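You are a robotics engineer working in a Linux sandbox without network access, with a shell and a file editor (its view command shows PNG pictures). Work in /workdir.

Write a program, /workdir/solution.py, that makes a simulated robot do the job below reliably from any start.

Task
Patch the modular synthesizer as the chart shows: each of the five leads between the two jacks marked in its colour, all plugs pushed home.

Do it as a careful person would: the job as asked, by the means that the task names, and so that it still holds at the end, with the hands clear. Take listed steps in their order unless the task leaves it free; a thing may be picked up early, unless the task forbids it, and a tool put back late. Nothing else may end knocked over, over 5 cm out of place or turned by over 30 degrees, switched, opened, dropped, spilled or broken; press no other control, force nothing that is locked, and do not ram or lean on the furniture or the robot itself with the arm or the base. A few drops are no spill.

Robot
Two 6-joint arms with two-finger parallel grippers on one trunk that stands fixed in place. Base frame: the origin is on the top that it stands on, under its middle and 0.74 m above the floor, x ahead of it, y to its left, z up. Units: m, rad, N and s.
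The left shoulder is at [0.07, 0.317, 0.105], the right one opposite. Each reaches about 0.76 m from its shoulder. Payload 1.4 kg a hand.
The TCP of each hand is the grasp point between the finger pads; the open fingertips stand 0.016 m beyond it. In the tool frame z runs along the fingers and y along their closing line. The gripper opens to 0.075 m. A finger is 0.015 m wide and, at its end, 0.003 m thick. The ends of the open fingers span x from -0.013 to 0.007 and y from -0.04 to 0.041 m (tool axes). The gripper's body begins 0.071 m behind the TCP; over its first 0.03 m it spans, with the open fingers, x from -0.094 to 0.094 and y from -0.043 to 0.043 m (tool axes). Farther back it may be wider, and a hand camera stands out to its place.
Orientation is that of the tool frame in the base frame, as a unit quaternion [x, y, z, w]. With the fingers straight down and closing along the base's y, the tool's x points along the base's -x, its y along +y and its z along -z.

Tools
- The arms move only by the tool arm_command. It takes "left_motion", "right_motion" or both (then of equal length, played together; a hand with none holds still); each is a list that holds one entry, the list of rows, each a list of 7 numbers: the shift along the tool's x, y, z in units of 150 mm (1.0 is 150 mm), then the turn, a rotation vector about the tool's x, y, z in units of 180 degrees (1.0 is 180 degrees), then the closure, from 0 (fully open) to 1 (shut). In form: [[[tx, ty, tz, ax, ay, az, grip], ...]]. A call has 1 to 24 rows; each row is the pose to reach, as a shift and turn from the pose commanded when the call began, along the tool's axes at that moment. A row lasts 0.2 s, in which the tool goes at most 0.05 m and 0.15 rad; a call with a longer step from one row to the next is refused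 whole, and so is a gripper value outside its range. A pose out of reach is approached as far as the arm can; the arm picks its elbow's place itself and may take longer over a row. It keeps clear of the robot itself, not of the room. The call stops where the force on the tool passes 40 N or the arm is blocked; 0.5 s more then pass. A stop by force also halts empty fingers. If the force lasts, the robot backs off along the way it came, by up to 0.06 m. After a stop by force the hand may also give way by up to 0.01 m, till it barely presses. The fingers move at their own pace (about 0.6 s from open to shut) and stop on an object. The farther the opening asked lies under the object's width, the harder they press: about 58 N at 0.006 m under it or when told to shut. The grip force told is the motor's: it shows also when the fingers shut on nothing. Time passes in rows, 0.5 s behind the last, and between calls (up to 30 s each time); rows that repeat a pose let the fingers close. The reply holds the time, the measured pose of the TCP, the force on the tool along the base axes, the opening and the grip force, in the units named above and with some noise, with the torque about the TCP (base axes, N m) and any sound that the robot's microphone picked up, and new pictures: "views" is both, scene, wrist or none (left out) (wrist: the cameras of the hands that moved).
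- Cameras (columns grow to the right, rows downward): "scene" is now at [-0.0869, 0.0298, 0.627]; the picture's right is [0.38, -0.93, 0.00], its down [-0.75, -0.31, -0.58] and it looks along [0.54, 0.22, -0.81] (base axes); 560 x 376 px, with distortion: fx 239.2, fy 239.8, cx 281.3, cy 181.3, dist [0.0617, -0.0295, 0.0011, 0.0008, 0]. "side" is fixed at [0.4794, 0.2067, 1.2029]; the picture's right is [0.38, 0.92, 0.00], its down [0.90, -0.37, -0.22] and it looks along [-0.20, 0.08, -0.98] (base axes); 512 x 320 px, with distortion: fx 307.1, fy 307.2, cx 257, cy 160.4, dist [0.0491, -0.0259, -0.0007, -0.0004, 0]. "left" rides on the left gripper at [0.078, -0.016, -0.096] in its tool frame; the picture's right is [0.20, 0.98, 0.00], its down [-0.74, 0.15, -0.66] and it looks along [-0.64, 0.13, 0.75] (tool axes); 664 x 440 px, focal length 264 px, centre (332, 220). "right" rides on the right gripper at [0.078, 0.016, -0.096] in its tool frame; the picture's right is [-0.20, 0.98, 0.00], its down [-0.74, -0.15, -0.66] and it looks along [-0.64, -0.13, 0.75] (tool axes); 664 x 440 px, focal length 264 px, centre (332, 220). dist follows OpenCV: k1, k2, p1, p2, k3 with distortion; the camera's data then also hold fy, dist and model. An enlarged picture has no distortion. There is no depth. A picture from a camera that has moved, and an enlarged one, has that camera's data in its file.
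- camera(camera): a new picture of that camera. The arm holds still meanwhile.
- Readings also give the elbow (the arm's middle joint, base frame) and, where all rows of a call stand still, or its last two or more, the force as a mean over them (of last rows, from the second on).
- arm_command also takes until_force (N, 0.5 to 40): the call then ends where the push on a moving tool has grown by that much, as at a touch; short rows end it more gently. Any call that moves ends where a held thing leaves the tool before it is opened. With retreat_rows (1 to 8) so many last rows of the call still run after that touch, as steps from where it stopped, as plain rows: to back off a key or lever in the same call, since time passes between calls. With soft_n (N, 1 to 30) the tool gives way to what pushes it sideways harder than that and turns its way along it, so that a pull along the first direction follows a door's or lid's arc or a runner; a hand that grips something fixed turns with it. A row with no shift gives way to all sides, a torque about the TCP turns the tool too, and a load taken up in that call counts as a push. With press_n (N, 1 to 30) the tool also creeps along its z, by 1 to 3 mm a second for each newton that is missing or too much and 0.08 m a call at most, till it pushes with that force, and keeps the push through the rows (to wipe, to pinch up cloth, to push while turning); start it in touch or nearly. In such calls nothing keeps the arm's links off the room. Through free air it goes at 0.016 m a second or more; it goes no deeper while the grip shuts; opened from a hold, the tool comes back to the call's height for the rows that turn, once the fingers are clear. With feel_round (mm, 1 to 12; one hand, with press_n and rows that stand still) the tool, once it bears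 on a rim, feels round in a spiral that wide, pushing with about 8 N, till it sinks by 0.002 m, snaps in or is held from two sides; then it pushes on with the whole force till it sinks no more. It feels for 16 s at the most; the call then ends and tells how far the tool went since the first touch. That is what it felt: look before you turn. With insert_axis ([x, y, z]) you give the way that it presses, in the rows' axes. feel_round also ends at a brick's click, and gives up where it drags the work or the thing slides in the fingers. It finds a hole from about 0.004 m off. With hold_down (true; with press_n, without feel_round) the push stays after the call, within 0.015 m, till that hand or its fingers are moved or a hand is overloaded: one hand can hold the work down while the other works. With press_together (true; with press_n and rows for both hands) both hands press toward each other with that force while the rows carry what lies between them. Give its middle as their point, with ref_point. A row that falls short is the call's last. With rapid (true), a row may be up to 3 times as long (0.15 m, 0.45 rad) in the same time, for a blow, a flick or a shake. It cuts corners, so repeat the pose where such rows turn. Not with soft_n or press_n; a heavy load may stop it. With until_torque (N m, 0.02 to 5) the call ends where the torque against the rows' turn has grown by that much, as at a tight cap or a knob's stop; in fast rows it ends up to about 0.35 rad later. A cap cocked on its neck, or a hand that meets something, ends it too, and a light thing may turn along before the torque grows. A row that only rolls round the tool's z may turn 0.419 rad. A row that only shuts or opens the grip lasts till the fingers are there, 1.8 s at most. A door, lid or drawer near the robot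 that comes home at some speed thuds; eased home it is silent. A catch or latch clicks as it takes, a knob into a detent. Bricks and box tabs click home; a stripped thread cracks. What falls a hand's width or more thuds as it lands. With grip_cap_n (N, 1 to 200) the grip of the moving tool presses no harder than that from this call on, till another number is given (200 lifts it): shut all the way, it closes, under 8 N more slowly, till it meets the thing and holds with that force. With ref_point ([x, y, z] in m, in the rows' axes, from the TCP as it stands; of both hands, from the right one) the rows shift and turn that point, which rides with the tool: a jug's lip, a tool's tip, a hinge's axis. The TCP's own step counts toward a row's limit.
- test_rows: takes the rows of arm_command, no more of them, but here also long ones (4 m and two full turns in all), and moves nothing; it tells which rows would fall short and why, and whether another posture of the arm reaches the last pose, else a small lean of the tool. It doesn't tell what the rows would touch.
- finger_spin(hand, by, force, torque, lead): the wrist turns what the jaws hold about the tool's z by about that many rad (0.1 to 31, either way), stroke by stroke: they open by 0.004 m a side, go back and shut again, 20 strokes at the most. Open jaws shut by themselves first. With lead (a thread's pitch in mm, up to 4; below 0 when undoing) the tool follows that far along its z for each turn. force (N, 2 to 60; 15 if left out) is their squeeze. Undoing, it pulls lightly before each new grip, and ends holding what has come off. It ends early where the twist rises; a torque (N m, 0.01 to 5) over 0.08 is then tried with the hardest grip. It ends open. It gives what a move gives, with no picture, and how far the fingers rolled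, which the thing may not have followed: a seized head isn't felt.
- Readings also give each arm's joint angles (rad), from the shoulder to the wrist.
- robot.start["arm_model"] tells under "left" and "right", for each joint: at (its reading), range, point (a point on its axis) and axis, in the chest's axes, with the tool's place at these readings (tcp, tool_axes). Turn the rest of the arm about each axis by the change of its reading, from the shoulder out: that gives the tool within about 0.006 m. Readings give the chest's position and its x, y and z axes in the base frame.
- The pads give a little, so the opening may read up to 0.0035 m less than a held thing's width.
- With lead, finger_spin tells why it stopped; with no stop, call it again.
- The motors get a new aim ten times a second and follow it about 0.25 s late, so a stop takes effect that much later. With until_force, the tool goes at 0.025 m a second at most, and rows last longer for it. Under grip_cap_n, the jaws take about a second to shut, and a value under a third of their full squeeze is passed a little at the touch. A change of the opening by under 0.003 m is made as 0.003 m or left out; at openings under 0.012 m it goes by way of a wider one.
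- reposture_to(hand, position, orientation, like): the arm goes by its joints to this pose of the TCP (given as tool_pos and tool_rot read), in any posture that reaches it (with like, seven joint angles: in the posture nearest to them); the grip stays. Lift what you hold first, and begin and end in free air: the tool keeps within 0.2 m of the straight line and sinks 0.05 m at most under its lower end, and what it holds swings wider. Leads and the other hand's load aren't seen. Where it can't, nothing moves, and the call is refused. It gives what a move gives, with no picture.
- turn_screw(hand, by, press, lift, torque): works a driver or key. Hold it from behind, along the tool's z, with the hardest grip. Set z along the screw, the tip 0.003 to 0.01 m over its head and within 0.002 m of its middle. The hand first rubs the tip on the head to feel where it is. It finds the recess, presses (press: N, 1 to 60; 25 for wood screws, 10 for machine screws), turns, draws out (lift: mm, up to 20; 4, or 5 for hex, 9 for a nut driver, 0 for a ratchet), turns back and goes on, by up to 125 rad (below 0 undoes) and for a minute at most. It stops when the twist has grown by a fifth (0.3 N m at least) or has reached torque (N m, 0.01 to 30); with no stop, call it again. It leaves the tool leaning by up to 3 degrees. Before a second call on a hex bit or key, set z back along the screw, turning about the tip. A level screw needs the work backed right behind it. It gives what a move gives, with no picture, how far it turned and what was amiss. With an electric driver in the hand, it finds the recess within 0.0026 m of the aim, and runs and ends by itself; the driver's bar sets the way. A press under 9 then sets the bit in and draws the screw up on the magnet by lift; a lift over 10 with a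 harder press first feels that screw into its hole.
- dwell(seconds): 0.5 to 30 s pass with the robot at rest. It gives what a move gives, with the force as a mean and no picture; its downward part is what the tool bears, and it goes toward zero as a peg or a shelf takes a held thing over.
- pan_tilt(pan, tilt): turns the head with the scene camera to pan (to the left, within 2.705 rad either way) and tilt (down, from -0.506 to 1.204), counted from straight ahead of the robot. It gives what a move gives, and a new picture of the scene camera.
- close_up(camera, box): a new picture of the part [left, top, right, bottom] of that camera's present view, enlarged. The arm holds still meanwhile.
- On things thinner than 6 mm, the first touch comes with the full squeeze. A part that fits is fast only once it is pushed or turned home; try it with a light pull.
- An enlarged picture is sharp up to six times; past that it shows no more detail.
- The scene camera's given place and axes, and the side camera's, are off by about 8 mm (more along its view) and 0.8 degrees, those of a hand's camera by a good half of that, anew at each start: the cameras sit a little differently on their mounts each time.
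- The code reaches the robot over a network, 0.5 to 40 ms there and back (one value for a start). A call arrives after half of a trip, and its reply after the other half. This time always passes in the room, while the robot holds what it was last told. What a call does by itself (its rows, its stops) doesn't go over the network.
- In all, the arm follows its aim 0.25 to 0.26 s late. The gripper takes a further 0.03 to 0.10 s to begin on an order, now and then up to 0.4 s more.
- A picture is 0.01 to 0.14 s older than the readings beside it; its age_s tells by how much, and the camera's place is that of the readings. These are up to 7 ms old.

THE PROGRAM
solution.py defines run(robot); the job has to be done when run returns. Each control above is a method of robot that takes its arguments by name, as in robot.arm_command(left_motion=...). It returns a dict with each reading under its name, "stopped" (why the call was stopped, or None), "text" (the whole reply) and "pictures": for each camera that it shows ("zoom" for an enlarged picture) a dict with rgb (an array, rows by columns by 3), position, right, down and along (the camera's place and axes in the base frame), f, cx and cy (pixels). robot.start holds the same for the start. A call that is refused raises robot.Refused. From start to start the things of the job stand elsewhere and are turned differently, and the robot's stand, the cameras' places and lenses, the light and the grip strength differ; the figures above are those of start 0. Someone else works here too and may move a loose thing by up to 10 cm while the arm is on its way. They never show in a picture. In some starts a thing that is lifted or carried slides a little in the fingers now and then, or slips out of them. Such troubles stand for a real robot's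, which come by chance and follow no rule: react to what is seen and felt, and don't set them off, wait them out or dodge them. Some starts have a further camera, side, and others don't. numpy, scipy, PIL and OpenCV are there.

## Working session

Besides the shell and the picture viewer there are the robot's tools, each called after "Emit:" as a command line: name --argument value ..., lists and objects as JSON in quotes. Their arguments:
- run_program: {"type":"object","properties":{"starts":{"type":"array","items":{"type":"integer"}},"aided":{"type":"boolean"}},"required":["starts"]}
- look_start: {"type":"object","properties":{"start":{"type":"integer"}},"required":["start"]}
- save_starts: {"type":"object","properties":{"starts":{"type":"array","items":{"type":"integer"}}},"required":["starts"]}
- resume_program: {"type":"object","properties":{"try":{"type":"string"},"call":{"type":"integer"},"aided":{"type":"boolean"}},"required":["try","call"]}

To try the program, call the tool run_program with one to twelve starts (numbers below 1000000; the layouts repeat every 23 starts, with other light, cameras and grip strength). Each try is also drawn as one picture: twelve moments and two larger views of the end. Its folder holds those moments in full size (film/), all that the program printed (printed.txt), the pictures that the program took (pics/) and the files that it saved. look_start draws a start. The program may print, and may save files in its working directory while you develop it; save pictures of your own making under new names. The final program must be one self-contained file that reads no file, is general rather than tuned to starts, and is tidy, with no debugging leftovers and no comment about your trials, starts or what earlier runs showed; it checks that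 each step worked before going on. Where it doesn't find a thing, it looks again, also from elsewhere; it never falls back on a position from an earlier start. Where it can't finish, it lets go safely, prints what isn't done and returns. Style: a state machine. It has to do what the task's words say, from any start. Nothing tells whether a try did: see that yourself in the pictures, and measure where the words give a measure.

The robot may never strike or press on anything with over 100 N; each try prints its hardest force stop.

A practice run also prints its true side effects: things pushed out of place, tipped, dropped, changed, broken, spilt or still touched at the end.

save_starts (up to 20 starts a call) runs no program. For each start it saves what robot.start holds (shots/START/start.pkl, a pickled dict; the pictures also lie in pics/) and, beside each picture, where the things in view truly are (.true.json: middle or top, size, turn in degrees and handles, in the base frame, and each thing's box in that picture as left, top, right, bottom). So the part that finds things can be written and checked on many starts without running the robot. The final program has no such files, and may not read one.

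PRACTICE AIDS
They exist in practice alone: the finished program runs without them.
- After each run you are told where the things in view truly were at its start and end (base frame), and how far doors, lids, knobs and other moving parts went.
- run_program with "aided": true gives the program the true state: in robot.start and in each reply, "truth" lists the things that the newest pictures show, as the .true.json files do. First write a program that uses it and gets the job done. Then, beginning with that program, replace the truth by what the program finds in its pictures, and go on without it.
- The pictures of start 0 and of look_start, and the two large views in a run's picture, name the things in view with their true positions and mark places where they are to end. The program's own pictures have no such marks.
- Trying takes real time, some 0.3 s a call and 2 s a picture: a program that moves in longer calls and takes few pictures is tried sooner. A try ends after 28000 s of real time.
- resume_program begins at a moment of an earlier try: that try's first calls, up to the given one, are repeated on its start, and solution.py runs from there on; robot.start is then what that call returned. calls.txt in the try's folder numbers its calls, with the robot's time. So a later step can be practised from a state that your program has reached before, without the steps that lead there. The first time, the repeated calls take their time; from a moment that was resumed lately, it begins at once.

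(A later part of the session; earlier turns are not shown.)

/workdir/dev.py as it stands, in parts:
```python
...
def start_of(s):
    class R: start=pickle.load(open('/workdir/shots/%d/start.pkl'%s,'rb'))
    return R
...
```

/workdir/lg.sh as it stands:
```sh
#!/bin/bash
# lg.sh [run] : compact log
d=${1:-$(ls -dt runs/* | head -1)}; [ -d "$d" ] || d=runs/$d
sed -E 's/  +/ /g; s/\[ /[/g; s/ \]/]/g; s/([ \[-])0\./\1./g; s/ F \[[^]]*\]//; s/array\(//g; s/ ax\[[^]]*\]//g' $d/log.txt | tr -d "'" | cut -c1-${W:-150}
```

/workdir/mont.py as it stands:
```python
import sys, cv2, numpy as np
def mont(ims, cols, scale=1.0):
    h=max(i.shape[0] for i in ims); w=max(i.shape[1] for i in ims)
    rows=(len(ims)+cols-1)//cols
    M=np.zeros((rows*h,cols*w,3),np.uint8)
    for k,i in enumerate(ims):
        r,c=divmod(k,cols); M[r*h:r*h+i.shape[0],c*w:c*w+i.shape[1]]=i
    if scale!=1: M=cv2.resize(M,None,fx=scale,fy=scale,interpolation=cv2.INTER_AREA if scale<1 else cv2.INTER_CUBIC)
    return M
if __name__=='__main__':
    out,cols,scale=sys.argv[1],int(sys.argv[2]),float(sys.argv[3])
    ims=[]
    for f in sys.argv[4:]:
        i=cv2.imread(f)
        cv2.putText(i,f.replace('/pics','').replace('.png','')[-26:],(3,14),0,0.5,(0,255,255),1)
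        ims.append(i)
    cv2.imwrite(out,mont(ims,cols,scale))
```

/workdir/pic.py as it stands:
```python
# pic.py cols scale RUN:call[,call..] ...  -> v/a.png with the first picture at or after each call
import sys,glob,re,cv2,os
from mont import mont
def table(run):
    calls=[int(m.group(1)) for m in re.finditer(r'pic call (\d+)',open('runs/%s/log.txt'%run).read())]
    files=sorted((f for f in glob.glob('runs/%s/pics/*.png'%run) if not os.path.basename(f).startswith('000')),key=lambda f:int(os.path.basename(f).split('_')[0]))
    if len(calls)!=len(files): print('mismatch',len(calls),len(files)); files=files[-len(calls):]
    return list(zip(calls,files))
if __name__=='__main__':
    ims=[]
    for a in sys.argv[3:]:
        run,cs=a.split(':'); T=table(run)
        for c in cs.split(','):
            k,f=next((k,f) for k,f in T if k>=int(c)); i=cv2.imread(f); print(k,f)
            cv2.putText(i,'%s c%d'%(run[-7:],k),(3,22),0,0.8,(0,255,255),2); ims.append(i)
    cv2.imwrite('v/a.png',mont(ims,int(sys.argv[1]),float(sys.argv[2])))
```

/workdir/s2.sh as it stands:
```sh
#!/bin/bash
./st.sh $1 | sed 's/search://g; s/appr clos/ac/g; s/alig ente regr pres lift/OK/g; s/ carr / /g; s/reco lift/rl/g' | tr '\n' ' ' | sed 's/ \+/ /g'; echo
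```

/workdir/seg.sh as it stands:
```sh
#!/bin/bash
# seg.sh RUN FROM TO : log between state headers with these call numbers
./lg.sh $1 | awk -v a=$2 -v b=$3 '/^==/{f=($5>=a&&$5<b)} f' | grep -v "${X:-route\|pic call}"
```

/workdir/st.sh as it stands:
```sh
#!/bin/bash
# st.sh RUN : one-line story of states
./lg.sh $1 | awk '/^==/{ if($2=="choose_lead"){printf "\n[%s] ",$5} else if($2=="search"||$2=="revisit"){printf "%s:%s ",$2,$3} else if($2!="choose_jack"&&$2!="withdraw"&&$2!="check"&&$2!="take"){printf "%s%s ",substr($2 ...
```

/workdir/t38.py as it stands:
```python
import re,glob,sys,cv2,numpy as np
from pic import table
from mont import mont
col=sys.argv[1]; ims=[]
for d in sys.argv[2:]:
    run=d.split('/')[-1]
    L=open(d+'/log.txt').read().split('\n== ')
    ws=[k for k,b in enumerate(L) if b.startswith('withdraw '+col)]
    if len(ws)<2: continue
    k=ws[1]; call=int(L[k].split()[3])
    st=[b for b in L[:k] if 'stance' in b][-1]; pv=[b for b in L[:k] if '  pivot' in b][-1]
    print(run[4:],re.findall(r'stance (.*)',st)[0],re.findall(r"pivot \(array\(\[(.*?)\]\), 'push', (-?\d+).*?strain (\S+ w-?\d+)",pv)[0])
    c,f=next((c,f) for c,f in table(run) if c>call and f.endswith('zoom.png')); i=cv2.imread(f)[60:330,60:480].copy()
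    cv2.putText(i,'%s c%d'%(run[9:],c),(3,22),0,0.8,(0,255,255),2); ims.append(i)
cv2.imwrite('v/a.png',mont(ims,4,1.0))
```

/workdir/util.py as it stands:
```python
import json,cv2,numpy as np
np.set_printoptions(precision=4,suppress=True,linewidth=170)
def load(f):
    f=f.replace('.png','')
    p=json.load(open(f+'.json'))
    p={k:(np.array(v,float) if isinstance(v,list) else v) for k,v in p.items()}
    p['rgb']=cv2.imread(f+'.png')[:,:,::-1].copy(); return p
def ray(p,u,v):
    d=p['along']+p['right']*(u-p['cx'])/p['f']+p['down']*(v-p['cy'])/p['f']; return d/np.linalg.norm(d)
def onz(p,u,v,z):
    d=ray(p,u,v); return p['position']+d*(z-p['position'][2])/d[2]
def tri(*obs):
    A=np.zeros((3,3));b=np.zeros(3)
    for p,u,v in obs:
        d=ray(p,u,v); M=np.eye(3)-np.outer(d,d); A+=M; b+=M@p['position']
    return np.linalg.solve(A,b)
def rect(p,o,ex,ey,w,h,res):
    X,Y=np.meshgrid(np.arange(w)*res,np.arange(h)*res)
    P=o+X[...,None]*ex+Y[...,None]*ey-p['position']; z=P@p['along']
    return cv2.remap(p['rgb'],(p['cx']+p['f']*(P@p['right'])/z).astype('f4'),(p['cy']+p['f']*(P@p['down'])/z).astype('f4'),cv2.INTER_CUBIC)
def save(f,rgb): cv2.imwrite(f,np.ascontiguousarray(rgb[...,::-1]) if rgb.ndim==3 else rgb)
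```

Emit:
run_program --starts '[23,24,28,32]' --aided true

```text
start 23: the program ran to its end; ended at 550 s after 542 calls; force stops 0; side effects: none; picture: runs/037_start23/film.png
truly, at the start (base frame, m): red patch lead middle [0.25, 0.752, 0.003]; red patch plug middle [0.289, 0.633, 0.007], turned -169.0 degrees; red patch plug middle [0.249, 0.627, 0.007], turned -169.0 degrees; yellow patch lead middle [0.272, -0.258, 0.003]; yellow patch plug middle [0.257, -0.134, 0.007], turned 0.0 degrees; yellow patch plug middle [0.297, -0.136, 0.007], turned -1.0 degrees; green patch lead middle [0.371, 0.716, 0.003]; green patch plug middle [0.412, 0.597, 0.007], turned -168.0 degrees; green patch plug middle [0.373, 0.591, 0.007], turned -168.0 degrees; blue patch lead middle [0.383, -0.141, 0.003]; blue patch plug middle [0.339, -0.024, 0.007], turned 14.0 degrees; blue patch plug middle [0.378, -0.016, 0.007], turned 15.0 degrees; purple patch lead middle [0.5, -0.245, 0.003]; purple patch plug middle [0.421, -0.148, 0.007], turned -152.0 degrees; purple patch plug middle [0.455, -0.129, 0.007], turned 29.0 degrees; modular synthesizer middle [0.23, 0.317, 0.04], turned -92.0 degrees
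truly, at the end (base frame, m): red patch lead middle [0.25, 0.752, 0.003]; red patch plug middle [0.289, 0.633, 0.007], turned -169.0 degrees; red patch plug middle [0.249, 0.627, 0.007], turned -169.0 degrees; yellow patch lead middle [0.215, 0.391, 0.113]; yellow patch plug middle [0.162, 0.381, 0.074], turned 157.0 degrees; yellow patch plug middle [0.204, 0.318, 0.074], turned -53.0 degrees; green patch lead middle [0.371, 0.716, 0.003]; green patch plug middle [0.412, 0.597, 0.007], turned -168.0 degrees; green patch plug middle [0.373, 0.591, 0.007], turned -168.0 degrees; blue patch lead middle [0.382, -0.141, 0.003]; blue patch plug middle [0.339, -0.024, 0.007], turned 13.0 degrees; blue patch plug middle [0.378, -0.016, 0.007], turned -172.0 degrees; purple patch lead middle [0.185, 0.329, 0.097]; purple patch plug middle [0.16, 0.319, 0.074], turned -127.0 degrees; purple patch plug middle [0.157, 0.258, 0.074], turned 6.0 degrees; modular synthesizer middle [0.23, 0.317, 0.04], turned -92.0 degrees
seated 4 home 4 hitches 1

start 24: the program ran to its end; ended at 440 s after 425 calls; force stops 0; side effects: none; picture: runs/037_start24/film.png
truly, at the start (base frame, m): red patch lead middle [0.346, 0.647, 0.003]; red patch plug middle [0.417, 0.544, 0.007], turned -153.0 degrees; red patch plug middle [0.381, 0.527, 0.007], turned -153.0 degrees; yellow patch lead middle [0.288, -0.19, 0.003]; yellow patch plug middle [0.27, -0.066, 0.007], turned 1.0 degrees; yellow patch plug middle [0.31, -0.067, 0.007], turned 1.0 degrees; green patch lead middle [0.438, 0.762, 0.003]; green patch plug middle [0.441, 0.637, 0.007], turned 174.0 degrees; green patch plug middle [0.401, 0.643, 0.007], turned 174.0 degrees; blue patch lead middle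 [0.391, -0.151, 0.003]; blue patch plug middle [0.419, -0.029, 0.007], turned -20.0 degrees; blue patch plug middle [0.456, -0.044, 0.007], turned -20.0 degrees; purple patch lead middle [0.504, -0.278, 0.002]; purple patch plug middle [0.425, -0.182, 0.007], turned -170.0 degrees; purple patch plug middle [0.459, -0.162, 0.007], turned 29.0 degrees; modular synthesizer middle [0.24, 0.276, 0.04], turned -95.0 degrees
truly, at the end (base frame, m): red patch lead middle [0.346, 0.647, 0.003]; red patch plug middle [0.417, 0.544, 0.007], turned -153.0 degrees; red patch plug middle [0.381, 0.527, 0.007], turned -153.0 degrees; yellow patch lead middle [0.143, 0.282, 0.144]; yellow patch plug middle [0.215, 0.278, 0.074], turned -76.0 degrees; yellow patch plug middle [0.176, 0.344, 0.074], turned -176.0 degrees; green patch lead middle [0.438, 0.762, 0.003]; green patch plug middle [0.441, 0.637, 0.007], turned 174.0 degrees; green patch plug middle [0.401, 0.643, 0.007], turned 174.0 degrees; blue patch lead middle [0.388, -0.149, 0.003]; blue patch plug middle [0.419, -0.028, 0.007], turned -25.0 degrees; blue patch plug middle [0.449, -0.043, 0.007], turned -18.0 degrees; purple patch lead middle [0.197, 0.287, 0.131]; purple patch plug middle [0.171, 0.282, 0.075], turned -161.0 degrees; purple patch plug middle [0.165, 0.221, 0.074], turned -71.0 degrees; modular synthesizer middle [0.24, 0.276, 0.04], turned -95.0 degrees
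seated 4 home 4 hitches 0

start 28: the program ran to its end; ended at 487 s after 476 calls; force stops 0; side effects: none; picture: runs/037_start28/film.png
truly, at the start (base frame, m): red patch lead middle [0.276, 0.742, 0.003]; red patch plug middle [0.299, 0.619, 0.007], turned -177.0 degrees; red patch plug middle [0.259, 0.618, 0.007], turned -177.0 degrees; yellow patch lead middle [0.291, -0.264, 0.003]; yellow patch plug middle [0.238, -0.15, 0.007], turned 18.0 degrees; yellow patch plug middle [0.277, -0.14, 0.007], turned 17.0 degrees; green patch lead middle [0.446, 0.656, 0.003]; green patch plug middle [0.477, 0.535, 0.007], turned -173.0 degrees; green patch plug middle [0.437, 0.531, 0.007], turned -173.0 degrees; blue patch lead middle [0.361, -0.212, 0.003]; blue patch plug middle [0.323, -0.093, 0.007], turned 10.0 degrees; blue patch plug middle [0.362, -0.087, 0.007], turned 11.0 degrees; purple patch lead middle [0.445, -0.275, 0.003]; purple patch plug middle [0.406, -0.156, 0.007], turned 11.0 degrees; purple patch plug middle [0.445, -0.15, 0.007], turned 10.0 degrees; modular synthesizer middle [0.237, 0.293, 0.04], turned -92.0 degrees
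truly, at the end (base frame, m): red patch lead middle [0.276, 0.742, 0.003]; red patch plug middle [0.299, 0.619, 0.007], turned -177.0 degrees; red patch plug middle [0.259, 0.618, 0.007], turned -177.0 degrees; yellow patch lead middle [0.195, 0.361, 0.102]; yellow patch plug middle [0.17, 0.357, 0.074], turned -124.0 degrees; yellow patch plug middle [0.211, 0.293, 0.074], turned -56.0 degrees; green patch lead middle [0.446, 0.656, 0.003]; green patch plug middle [0.477, 0.535, 0.007], turned -173.0 degrees; green patch plug middle [0.437, 0.531, 0.007], turned -173.0 degrees; blue patch lead middle [0.36, -0.212, 0.003]; blue patch plug middle [0.324, -0.093, 0.007], turned -174.0 degrees; blue patch plug middle [0.362, -0.087, 0.007], turned -171.0 degrees; purple patch lead middle [0.15, 0.308, 0.126]; purple patch plug middle [0.167, 0.295, 0.074], turned -5.0 degrees; purple patch plug middle [0.165, 0.233, 0.074], turned -88.0 degrees; modular synthesizer middle [0.237, 0.293, 0.04], turned -92.0 degrees
seated 4 home 4 hitches 0

start 32: the program ran to its end; ended at 483 s after 476 calls; force stops 0; side effects: none; picture: runs/037_start32/film.png
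truly, at the start (base frame, m): red patch lead middle [0.242, 0.728, 0.003]; red patch plug middle [0.285, 0.611, 0.007], turned -167.0 degrees; red patch plug middle [0.246, 0.603, 0.007], turned -167.0 degrees; yellow patch lead middle [0.3, -0.201, 0.003]; yellow patch plug middle [0.267, -0.08, 0.007], turned 8.0 degrees; yellow patch plug middle [0.307, -0.076, 0.007], turned 8.0 degrees; green patch lead middle [0.416, 0.731, 0.003]; green patch plug middle [0.379, 0.611, 0.007], turned 155.0 degrees; green patch plug middle [0.343, 0.629, 0.007], turned 156.0 degrees; blue patch lead middle [0.364, -0.245, 0.003]; blue patch plug middle [0.346, -0.122, 0.007], turned 1.0 degrees; blue patch plug middle [0.386, -0.122, 0.007], turned 1.0 degrees; purple patch lead middle [0.425, -0.289, 0.003]; purple patch plug middle [0.432, -0.164, 0.007], turned -10.0 degrees; purple patch plug middle [0.471, -0.173, 0.007], turned -11.0 degrees; modular synthesizer middle [0.236, 0.28, 0.04], turned -86.0 degrees
truly, at the end (base frame, m): red patch lead middle [0.242, 0.728, 0.003]; red patch plug middle [0.285, 0.611, 0.007], turned -167.0 degrees; red patch plug middle [0.246, 0.603, 0.007], turned -167.0 degrees; yellow patch lead middle [0.153, 0.283, 0.088]; yellow patch plug middle [0.21, 0.279, 0.074], turned -81.0 degrees; yellow patch plug middle [0.162, 0.338, 0.074], turned -129.0 degrees; green patch lead middle [0.416, 0.731, 0.003]; green patch plug middle [0.379, 0.611, 0.007], turned 155.0 degrees; green patch plug middle [0.343, 0.629, 0.007], turned 156.0 degrees; blue patch lead middle [0.363, -0.243, 0.003]; blue patch plug middle [0.346, -0.122, 0.007], turned -1.0 degrees; blue patch plug middle [0.38, -0.119, 0.007], turned 1.0 degrees; purple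 patch lead middle [0.167, 0.293, 0.116]; purple patch plug middle [0.166, 0.276, 0.074], turned -48.0 degrees; purple patch plug middle [0.17, 0.214, 0.074], turned -86.0 degrees; modular synthesizer middle [0.236, 0.28, 0.04], turned -86.0 degrees
seated 4 home 4 hitches 0
```

```bash
cd /workdir; for s in 23 24 28 32; do ./s2.sh 037_start$s | cut -c1-700; done; python3 t38.py yellow runs/037_start{23,24,28,32} >/dev/null; python3 - <<'EOF'
import cv2,glob,numpy as np
from pic import table
from mont import mont
ims=[]; top=cv2.imread('v/a.png')
for run in '037_start23 037_start24 037_start28 037_start32'.split():
    c,f=[(c,f) for c,f in table(run) if f.endswith('zoom.png')][-1]
    i=cv2.imread(f)[60:330,60:480].copy(); cv2.putText(i,'%s c%d'%(run[9:],c),(3,22),0,0.8,(0,255,255),2); ims.append(i)
cv2.imwrite('v/a.png',np.vstack([top,mont(ims,4,1.0)]))
EOF
```

```text
surv [4] yellow ac turn24 turn45 take53 OK [80] yellow ac turn97 turn120 take140 OK [171] purple ac lay_183 appr ac turn221 turn248 take266 OK [299] purple ac turn319 <<SNAG>> reco lay_326 lift [335] insp [370] purple ac turn411 turn432 take491 OK 
surv [4] yellow ac turn23 turn41 take48 OK [77] yellow ac turn93 turn112 take130 OK [163] purple ac lay_175 appr ac turn217 turn239 take257 OK [288] purple ac turn308 turn329 take369 OK 
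surv [4] yellow ac lay_16 ac turn44 turn61 take69 OK [99] yellow ac turn115 turn135 take155 OK [189] purple ac lay_201 ac turn235 turn255 take271 OK [303] purple ac turn325 turn350 take401 alig ente feel back take421 OK 
surv [4] yellow ac turn24 turn46 take53 OK [81] yellow appr ac turn101 turn123 take142 OK [172] purple ac lay_185 ac turn229 turn257 take273 OK [307] purple ac turn330 turn358 take399 alig ente feel regr pres regr pres lift 
```

View /workdir/v/a.png

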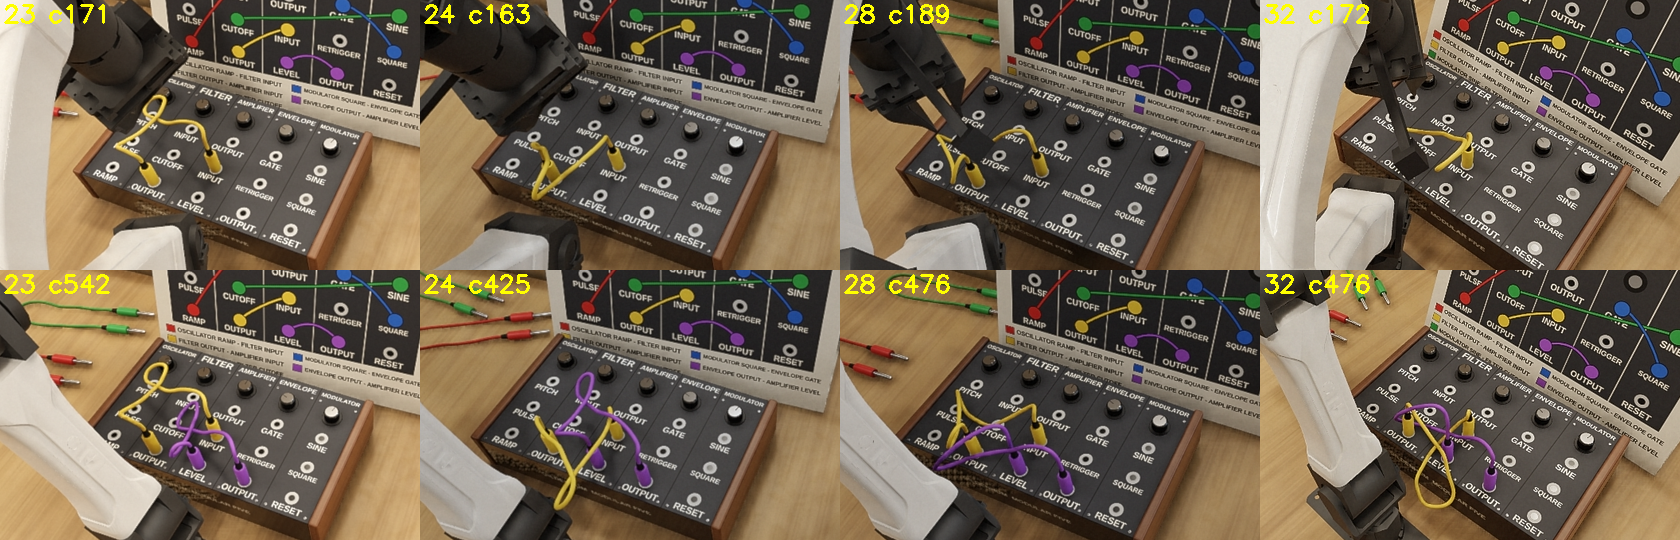

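```bash
cd /workdir && ls runs/037_start24/film; python3 - <<'EOF'
import cv2,glob,numpy as np
from mont import mont
ims=[]
for s in (24,28,32):
    fs=sorted(glob.glob('runs/037_start%d/film/*'%s))
    for f in fs[-2:]: i=cv2.imread(f); print(f,i.shape); ims.append(cv2.resize(i,(800,int(800*i.shape[0]/i.shape[1]))))
cv2.imwrite('v/a.png',mont(ims,2,1.0))
EOF
```

```text
00_0s.png
01_28s.png
02_50s.png
03_73s.png
04_97s.png
05_123s.png
06_153s.png
07_193s.png
08_239s.png
09_296s.png
10_365s.png
11_440s.png
runs/037_start24/film/10_365s.png (400, 640, 3)
runs/037_start24/film/11_440s.png (400, 640, 3)
runs/037_start28/film/10_391s.png (400, 640, 3)
runs/037_start28/film/11_487s.png (400, 640, 3)
runs/037_start32/film/10_423s.png (400, 640, 3)
runs/037_start32/film/11_483s.png (400, 640, 3)
```

View /workdir/v/a.png

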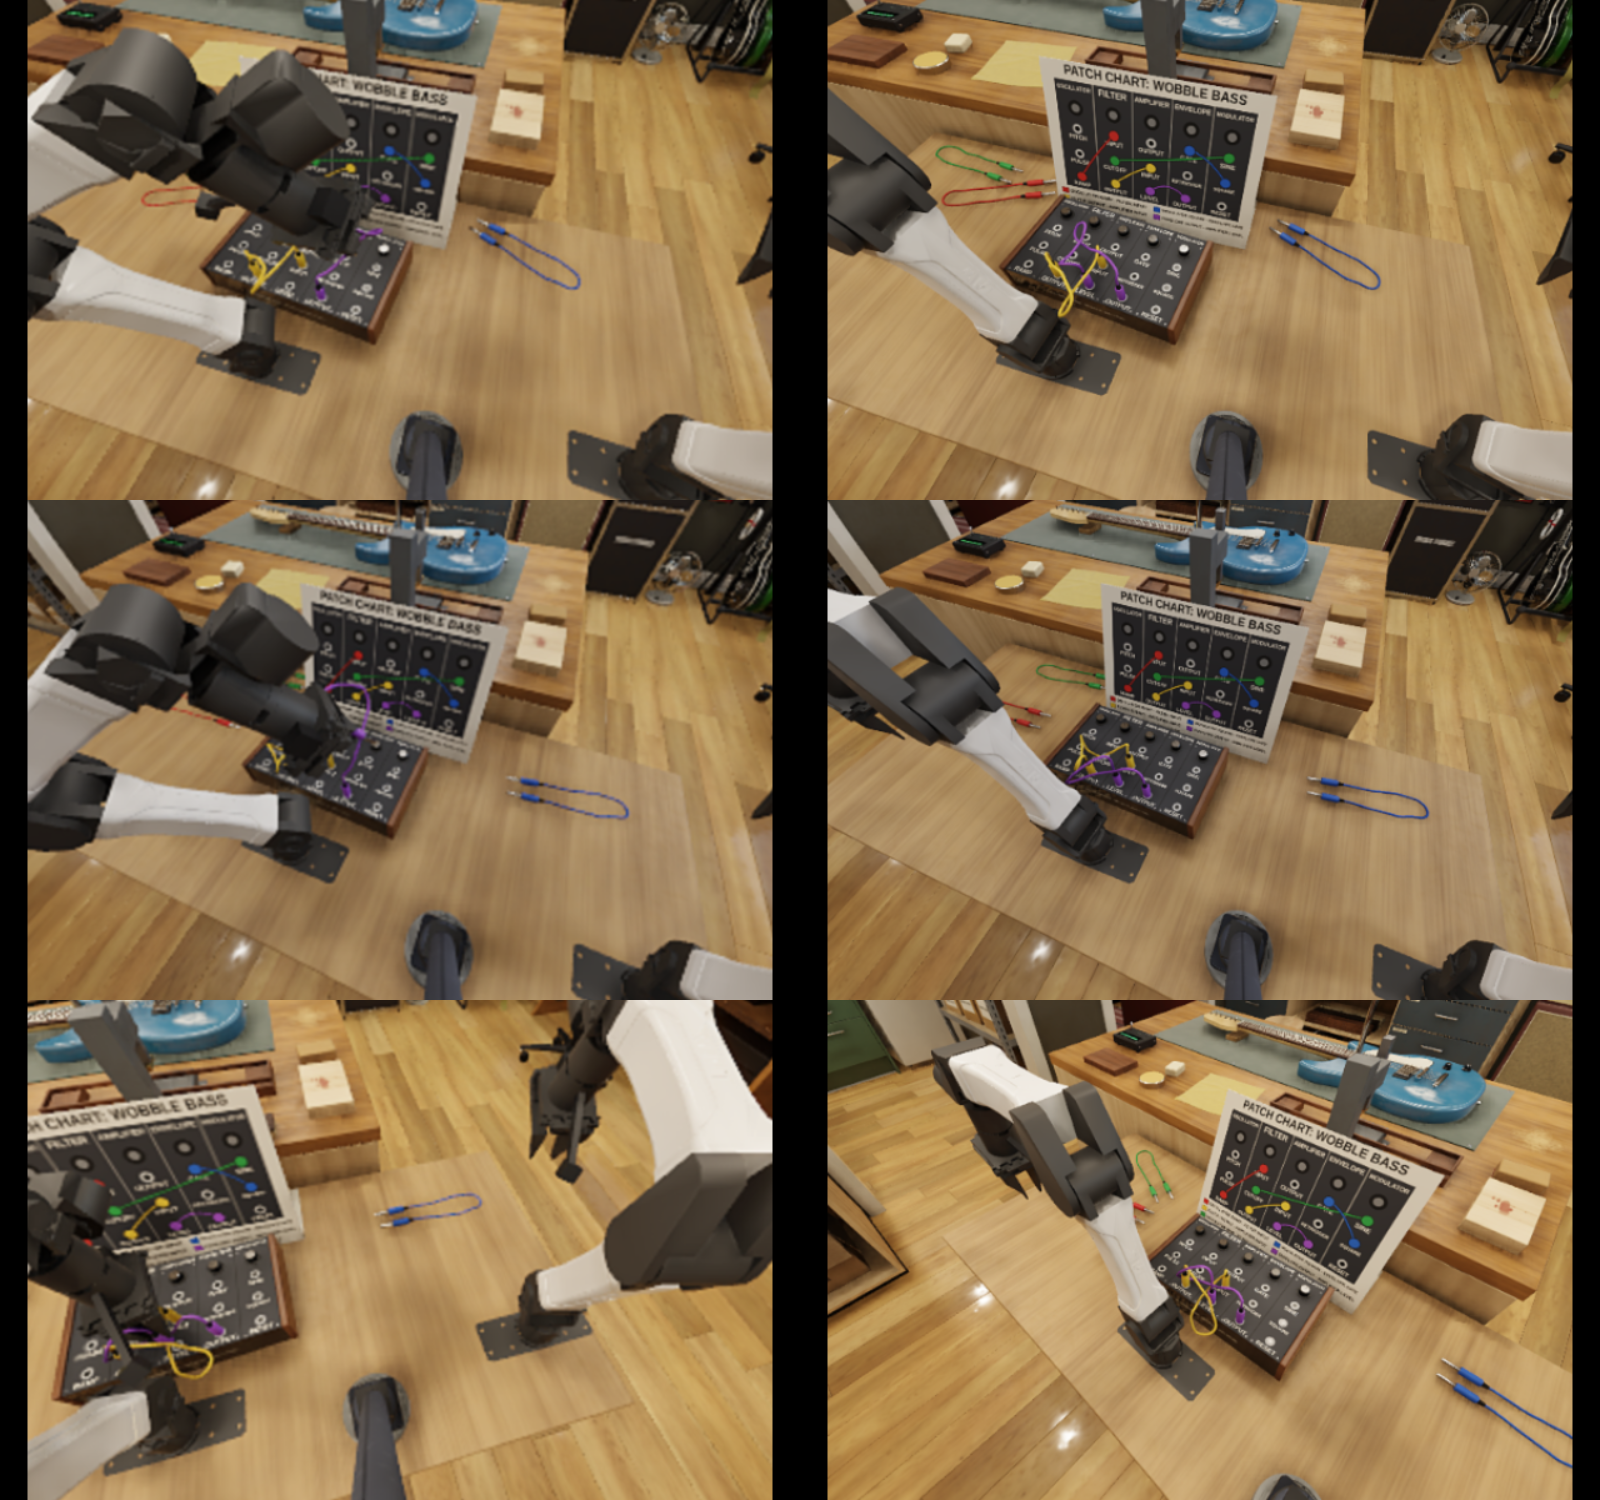

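```bash
cd /workdir && W=170 ./seg.sh 037_start23 315 336 | head -40; W=170 X="route\|pic call\| T t" ./seg.sh 037_start28 401 440 | head -60;  python3 pic.py 3 0.9 037_start28:403,412,418 037_start32:401,415,440
```

```text
== choose_jack purple call 318 t338
 held purple [-.0012 .0001 -.0061] dir-179 pitch-63 s0.93 tip [-.0437 -.0004 .0152]
== turn_plug purple call 319 t338
 pivot ([.299, .146, .042]), push, 70, slant, 53, [-10., 15.]), L0.039, strain .000 w122)
 l T t342.1 p [.266 .077 .082] z [-.02 -.03 -1.] f135 err [1.4 2.2 -1.2] o .012 58.2
 l T t343.9 p [.257 .084 .074] z [-.04 -.05 -1.] f173 err [1.6 6.3 -2.5] o .012 58.4
 l T t345.6 p [.261 .089 .067] z [-.05 -.07 -1.] f-148 err [.6 11.4 -4.6] o .012 57.9
 l T t348.3 p [.26 .078 .08] z [-.03 -.05 -1.] f149 err [-.8 2. -1.3] o .012 58.1
 settle
HITCH SNAG
== recover purple call 324 t349
 l t349.8 p [.26 .078 .08] z [-.03 -.05 -1.] f149 err [.1 . .] o .012 58.0
 l T t350.7 p [.258 .079 .107] z [-.04 -.04 -1.] f149 err [-1.9 .7 -2.6] o .012 58.9
== lay_down purple call 326 t351
 drop purple [.2764 .0694 .0236] dir-31 pitch86 s0.93
 l T t352.1 p [.258 .079 .098] z [.11 -.1 -.99] f148 err [.3 -.1 .] o .012 57.9
 l T t353.3 p [.255 .081 .086] z [.25 -.16 -.95] f148 err [.8 -.2 -.9] o .012 58.6
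 l T t354.4 p [.251 .084 .077] z [.38 -.23 -.9] f148 err [.1 .6 -.3] o .012 58.3
 l T t355.1 p [.25 .085 .073] z [.42 -.25 -.87] f149 err [-.5 .6 -.6] o .012 57.5
 l t356.9 p [.278 .068 .019] z [.43 -.26 -.87] f149 err [-.3 -.3 1.2] o .012 58.0
 l t357.8 p [.278 .068 .019] z [.43 -.26 -.87] f149 err [-.4 -.4 1.2] o .033 .0
 l t358.9 p [.249 .086 .071] z [.43 -.26 -.87] f149 err [-.7 .7 -3.3] o .033 .1
== lift_clear purple call 333 t359
 l T t360.9 p [.251 .085 .214] z [.43 -.26 -.87] f149 err [1. .6 .] o .033 .0
== choose_lead purple call 335 t361
== inspect purple call 335 t361
 r T t361.7 p [.273 -.356 .219] z [.33 -.09 -.94] f164 err [.5 .1 -1.1] o .0325 .1
 l T t364.2 p [.3 .179 .213] z [.46 -.08 -.88] f168 err [-1. -.8 -.5] o .033 .0
 l T t364.9 p [.307 .195 .212] z [.46 -.06 -.89] f171 err [-1.2 -.1 -.6] o .033 .0
 l T t365.6 p [.313 .211 .212] z [.46 -.03 -.89] f174 err [-1.8 -.6 -.8] o .033 .0
 l T t366.4 p [.32 .228 .212] z [.45 -. -.89] f177 err [-.1 -.2 -1.] o .033 .0
 l T t367.1 p [.324 .244 .212] z [.44 .02 -.9] f-179 err [-.2 -.1 -.2] o .033 .1
 l T t367.8 p [.327 .261 .212] z [.44 .05 -.9] f-176 err [. -.6 -.4] o .033 .0
 l T t368.6 p [.329 .278 .213] z [.42 .08 -.9] f-172 err [.8 -.6 .8] o .033 .0
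 l T t369.3 p [.329 .295 .212] z [.41 .1 -.91] f-169 err [-.2 -.7 .2] o .033 .0
 l T t370.0 p [.328 .312 .213] z [.4 .12 -.91] f-166 err [-1. -.5 .8] o .033 .0
 l T t370.8 p [.327 .33 .213] z [.39 .14 -.91] f-163 err [-.5 -.2 .6] o .033 .1
 l T t371.5 p [.324 .348 .212] z [.37 .16 -.91] f-160 err [-.8 .5 -.2] o .033 .0
 l T t372.2 p [.322 .364 .213] z [.36 .17 -.92] f-157 err [.2 .4 .9] o .033 .0
 l T t372.9 p [.317 .381 .211] z [.34 .19 -.92] f-153 err [.2 .2 -.7] o .033 .1
== take_aim purple call 401 t413
 held purple [.0048 .0001 .0252] dir-10 pitch4 s0.69 tip [.0089 -.0007 .0725]
 panel [.2146 .2978 .0684] [.7 -1.5 -1.5] 9
== align purple call 403 t413
 l t415.1 p [.17 .296 .15] z [.08 .06 -1.] f-154 err [.8 -1. -1.8] o .0125 56.2
 l t415.8 p [.171 .298 .15] z [.1 .06 -.99] f-154 err [.6 -1.7 .2] o .0125 57.0
 l t416.5 p [.171 .299 .145] z [.1 .06 -.99] f-154 err [.3 -1.1 -.4] o .0125 56.9
 panel [.2146 .2967 .0677] [.6 -1.6 -1.6] 9
 tip [-.4 1.7 5.7] tilt [-.1 .2] k0.0
 l t417.4 p [.171 .298 .146] z [.1 .06 -.99] f-154 err [.1 -.8 .1] o .0125 57.2
 panel [.2146 .296 .068] [.5 -1.6 -1.7] 9
 tip [-.4 1. 5.6] tilt [-.1 .1] k0.0
 l t418.3 p [.171 .298 .145] z [.1 .06 -.99] f-154 err [.3 -.5 -.3] o .0125 57.1
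 panel [.2146 .296 .0679] [.5 -1.6 -1.7] 9
 tip [.3 .4 5.2] tilt [.1 .1] k0.0
== enter purple call 411 t418
 l t420.3 p [.17 .298 .136] z [.11 .06 -.99] f-154 err [-1. -.2 7.4] o .0125 56.6
 tip [-.3 .5 -4.2] tilt [.7 .1] k0.0
 l t421.2 p [.171 .298 .134] z [.1 .06 -.99] f-154 err [-1.7 -1.7 10.3] o .0125 57.7
 l t422.5 p [.171 .298 .136] z [.09 .06 -.99] f-154 err [.1 -.3 -.4] o .0125 57.4
 panel [.214 .2965 .0681] [.5 -1.6 -1.4] 8
 tip [.2 .1 -3.8] tilt [-.3 -.] k0.0
 tip [.2 .1 -3.8] tilt [-.3 -.] k0.0
== feel purple call 415 t422
 l t439.8 p [.172 .293 .135] z [.08 .1 -.99] f-154 err [1.3 -5.3 -1.4] o .0125 56.6 the left tool went since the first touch: [.0016, -.003, -.0002]
 settle
 tip [-1.1 -1.7 -.4] tilt [-1.1 2.5] k-3.9
 l t441.2 p [.173 .294 .136] z [.08 .1 -.99] f-154 err [.1 1. .] o .0125 57.0
 panel [.2144 .2955 .0679] [.4 -1.5 -1.6] 10
 tip [-1.4 -1.2 -.3] tilt [-1. 2.6] k-3.9
== back_off purple call 419 t441
 l t442.3 p [.173 .294 .14] z [.08 .1 -.99] f-154 err [.2 -.1 -1.3] o .0125 57.0
 l t443.5 p [.173 .298 .155] z [.09 .06 -.99] f-154 err [.2 .1 -1.5] o .0125 56.9
== take_aim purple call 421 t444
 held purple [.0054 -. .0212] dir151 pitch-1 s0.81 tip [.0041 .0007 .0687]
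 panel [.2149 .2969 .0679] [.5 -1.5 -1.5] 6
== align purple call 423 t444
 l t445.5 p [.175 .301 .145] z [.02 -.02 -1.] f-154 err [-. .2 .3] o .0125 57.0
 l t446.2 p [.176 .301 .14] z [.01 -.02 -1.] f-154 err [.6 .2 .5] o .0125 57.4
 l t446.9 p [.176 .301 .137] z [. -.02 -1.] f-154 err [.9 -.1 .3] o .0125 56.8
 panel [.2135 .2969 .0664] [.9 -1.4 -1.8] 8
 tip [1.4 -.4 6.7] tilt [-.1 -.4] k-3.9
 l t447.8 p [.174 .301 .136] z [.01 -.01 -1.] f-154 err [.8 .4 .5] o .0125 56.6
 panel [.2134 .2972 .0667] [.8 -1.4 -1.8] 8
 tip [.2 . 5.5] tilt [.1 .1] k-3.9
== enter purple call 429 t448
 l t449.7 p [.172 .301 .125] z [.01 -.01 -1.] f-154 err [-1.4 -.6 6.9] o .0125 57.2
 tip [-1.9 -.9 -5.6] tilt [.1 .1] k-3.9
 l t450.8 p [.173 .301 .123] z [. -.01 -1.] f-154 err [-9. -5.1 10.2] o .0125 56.7
 l t452.1 p [.173 .3 .124] z [-. -.01 -1.] f-154 err [-1.5 -1.4 -.7] o .0125 56.6
 panel [.213 .2973 .0669] [.8 -1.3 -1.5] 8
 tip [-1.7 -1.1 -6.3] tilt [-.5 -.] k-3.9
== check purple call 433 t452
 l t453.3 p [.173 .301 .124] z [-. -.01 -1.] f-154 err [-1.2 -.7 -.8] o .0265 .0
 panel [.2128 .2969 .0668] [.8 -1.4 -1.6] 6
 standing (2, 2) rise .0201 s0.48
== regrip purple call 435 t453
 l t454.6 p [.172 .3 .123] z [.05 .03 -1.] f-154 err [4.2 2.2 2.2] o .0265 .1
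 l t455.3 p [.169 .298 .121] z [.04 .02 -1.] f-154 err [7. 3. 3.] o .0265 .1
 l t456.6 p [.169 .297 .12] z [.03 .01 -1.] f-154 err [6.7 2.7 2.6] o .0125 56.4
403 runs/037_start28/pics/446_left.png
415 runs/037_start28/pics/458_left.png
419 runs/037_start28/pics/463_left.png
401 runs/037_start32/pics/442_left.png
416 runs/037_start32/pics/458_left.png
446 runs/037_start32/pics/489_left.png
```

View /workdir/v/a.png

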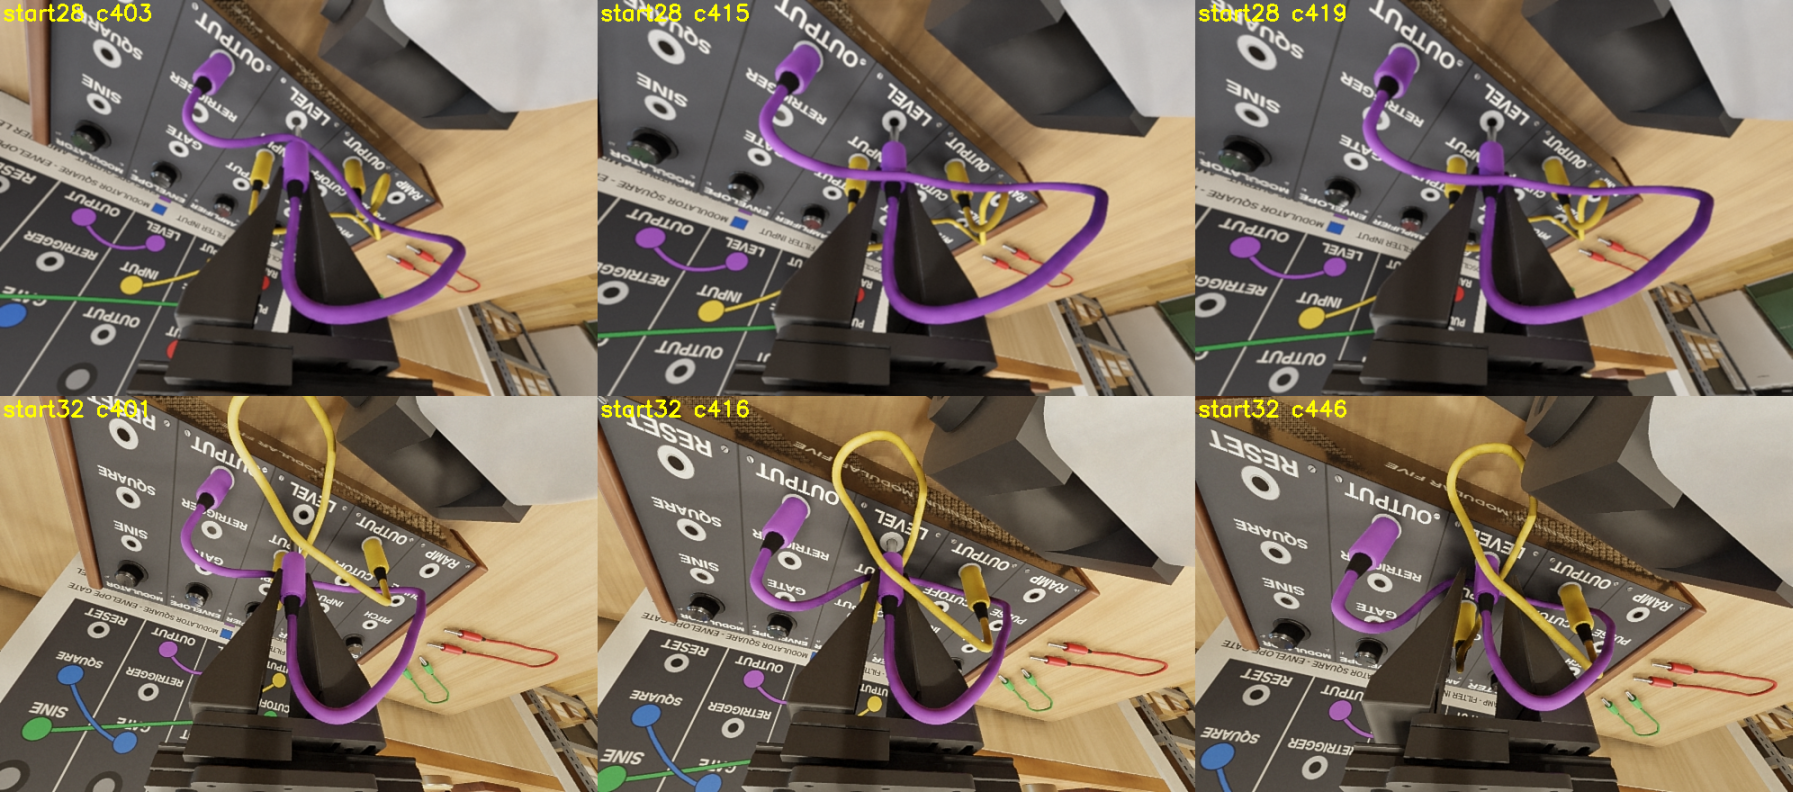

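```bash
cd /workdir && cat exp/rest.py; cat runs/035_start23/log.txt | cut -c1-150 | tail -12; cat runs/036_start23/log.txt | cut -c1-150 | tail -12; python3 - <<'EOF'
exec(open('dev.py').read())
R=start_of(0); m=R.start['arm_model']['left']
for k in m: print(k,m[k])
import cv2
ims=[cv2.imread(sorted(glob.glob('runs/%s/film/*'%r))[-1]) for r in ('035_start23','036_start23')]
ims+= [cv2.imread(f) for f in sorted(glob.glob('runs/036_start23/pics/*'))[-4:] if f.endswith('png')]
cv2.imwrite('v/a.png',mont([cv2.resize(i,(800,520)) for i in ims],2,1.0))
EOF
```

```text
def run(robot):
    job,state=restore(robot,BLOB); L,R=job.left,job.right
    job.travel(R,post(R,1.15,0.30,0.12,75)); R.look([0.10,0.32,0.04],4.0)
    job.travel(L,post(L,0.3,0.27,0.3,35))
    R.look([0.10,0.32,0.04],4.0); L.look()
    r T t1163.4 p [ 0.321 -0.233  0.202] z [ 0.55  0.14 -0.83] f-165 err [ 0.6 -0.3 -0.6] F [2.2 1.1 2.6] o 0.0325 0.1
    r T t1165.6 p [ 0.282 -0.087  0.197] z [ 0.54  0.52 -0.66] f-136 err [-0.3 -0.4 -0.6] F [ 0.1 -2.4  0. ] o 0.0325 0.1
    r T t1167.3 p [0.192 0.002 0.2  ] z [ 0.36  0.79 -0.5 ] f-114 err [-2.2  0.2  0.4] F [1.2 0.6 2.1] o 0.0325 0.1
      pic call 1224 close_up scene ('r', [0.164, 0.443, 0.074], 0) ('r', [0.25, 0.378, 0.074], 0)
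      pic call 1225 close_up right ('r', [0.164, 0.443, 0.074], 0) ('r', [0.25, 0.378, 0.074], 0)
      route 25 gap -0.050 top 0.30
    l T t1170.0 p [-0.01   0.631  0.28 ] z [-0.11  0.5  -0.86] f-77 err [ 1.3 -0.7 -0.7] F [-0.4  2.3  3.1] o 0.0265 0.1
    l T t1172.1 p [-0.141  0.522  0.296] z [-0.39  0.43 -0.82] f-47 err [-0.9  1.6  1.1] F [ 0.2  0.5 -1.1] o 0.0265 0.0
      settle
    l T t1174.3 p [-0.173  0.447  0.3  ] z [-0.52  0.32 -0.79] f-32 err [0.2 0.2 0. ] F [-0.3  0.  -0.1] o 0.0265 0.1
      settle
    l T t1175.8 p [-0.173  0.446  0.3  ] z [-0.52  0.32 -0.79] f-31 err [0.  0.3 0. ] F [ 1.3  0.2 -0.1] o 0.0265 0.0
    l T t1174.4 p [0.22  0.593 0.228] z [ 0.19  0.35 -0.92] f-118 err [ 0.1  0.9 -1.7] F [ 0.1  0.9 -1.2] o 0.0265 0.0
    l T t1175.2 p [0.236 0.578 0.234] z [ 0.22  0.35 -0.91] f-122 err [ 0.8  0.9 -1.9] F [1.3 3.1 2. ] o 0.0265 0.1
    l T t1175.9 p [0.25  0.562 0.241] z [ 0.25  0.35 -0.9 ] f-126 err [ 0.3  0.4 -2.3] F [0.6 2.3 0. ] o 0.0265 0.1
    l T t1176.6 p [0.264 0.546 0.247] z [ 0.28  0.35 -0.89] f-129 err [ 0.5  1.1 -2. ] F [-0.2  2.2  1.7] o 0.0265 0.1
    l T t1177.3 p [0.277 0.527 0.253] z [ 0.31  0.33 -0.89] f-133 err [ 1.2 -1.  -2.8] F [1.5 3.5 2.2] o 0.0265 0.1
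    l T t1178.1 p [0.286 0.51  0.261] z [ 0.35  0.33 -0.88] f-136 err [ 0.5 -0.7 -0.9] F [-0.4  0.6 -0.2] o 0.0265 0.0
    l T t1178.8 p [0.296 0.493 0.265] z [ 0.37  0.31 -0.88] f-140 err [ 1.2  0.5 -2.2] F [-2.2 -1.5 -4.7] o 0.0265 0.1
    l T t1179.5 p [0.302 0.475 0.273] z [ 0.41  0.3  -0.86] f-144 err [ 0.   1.7 -0.3] F [1.5 3.6 3.4] o 0.0265 0.1
    l T t1180.2 p [0.308 0.456 0.278] z [ 0.44  0.27 -0.86] f-147 err [-0.4  1.1 -0.9] F [0.3 0.7 0.7] o 0.0265 0.0
    l T t1181.6 p [0.319 0.379 0.299] z [ 0.54  0.17 -0.82] f-162 err [ 1.1 -0.6 -1.3] F [-1.   0.8 -3.1] o 0.0265 0.0
      pic call 1241 close_up right
      pic call 1242 camera left
at [-1.02346, 0.00908, 0.00017, 1.80694, 1.31528, 1.57376, -1.02364]
range [[-2.58309, 3.01942], [-1.53589, 2.05949], [0.0, 0.0], [0.03491, 3.05433], [-1.53589, 1.53589], [0.03491, 3.10669], [-2.05949, 2.05949]]
point [[0.06, 0.3, -0.0409], [0.0704, 0.3171, 0.0], [0.0704, 0.3171, 0.0], [0.0717, 0.3191, 0.264], [0.203, 0.5345, 0.2627], [0.2239, 0.5689, 0.1891], [0.2034, 0.5355, 0.1534]]
axis [[0.0, 0.0, -1.0], [-0.8539, 0.5204, 0.0], [0.0, 0.0, 0.0], [-0.8539, 0.5204, 0.0], [-0.8539, 0.5204, 0.0], [0.5204, 0.8539, 0.0103], [-0.0027, -0.0103, 0.9999]]
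slides [False, False, False, False, False, False, False]
tcp [0.1598, 0.5369, 0.0223]
tool_axes [[-1.0, 0.0002, -0.0027], [0.0002, 0.9999, 0.0103], [0.0027, 0.0103, -0.9999]]
```

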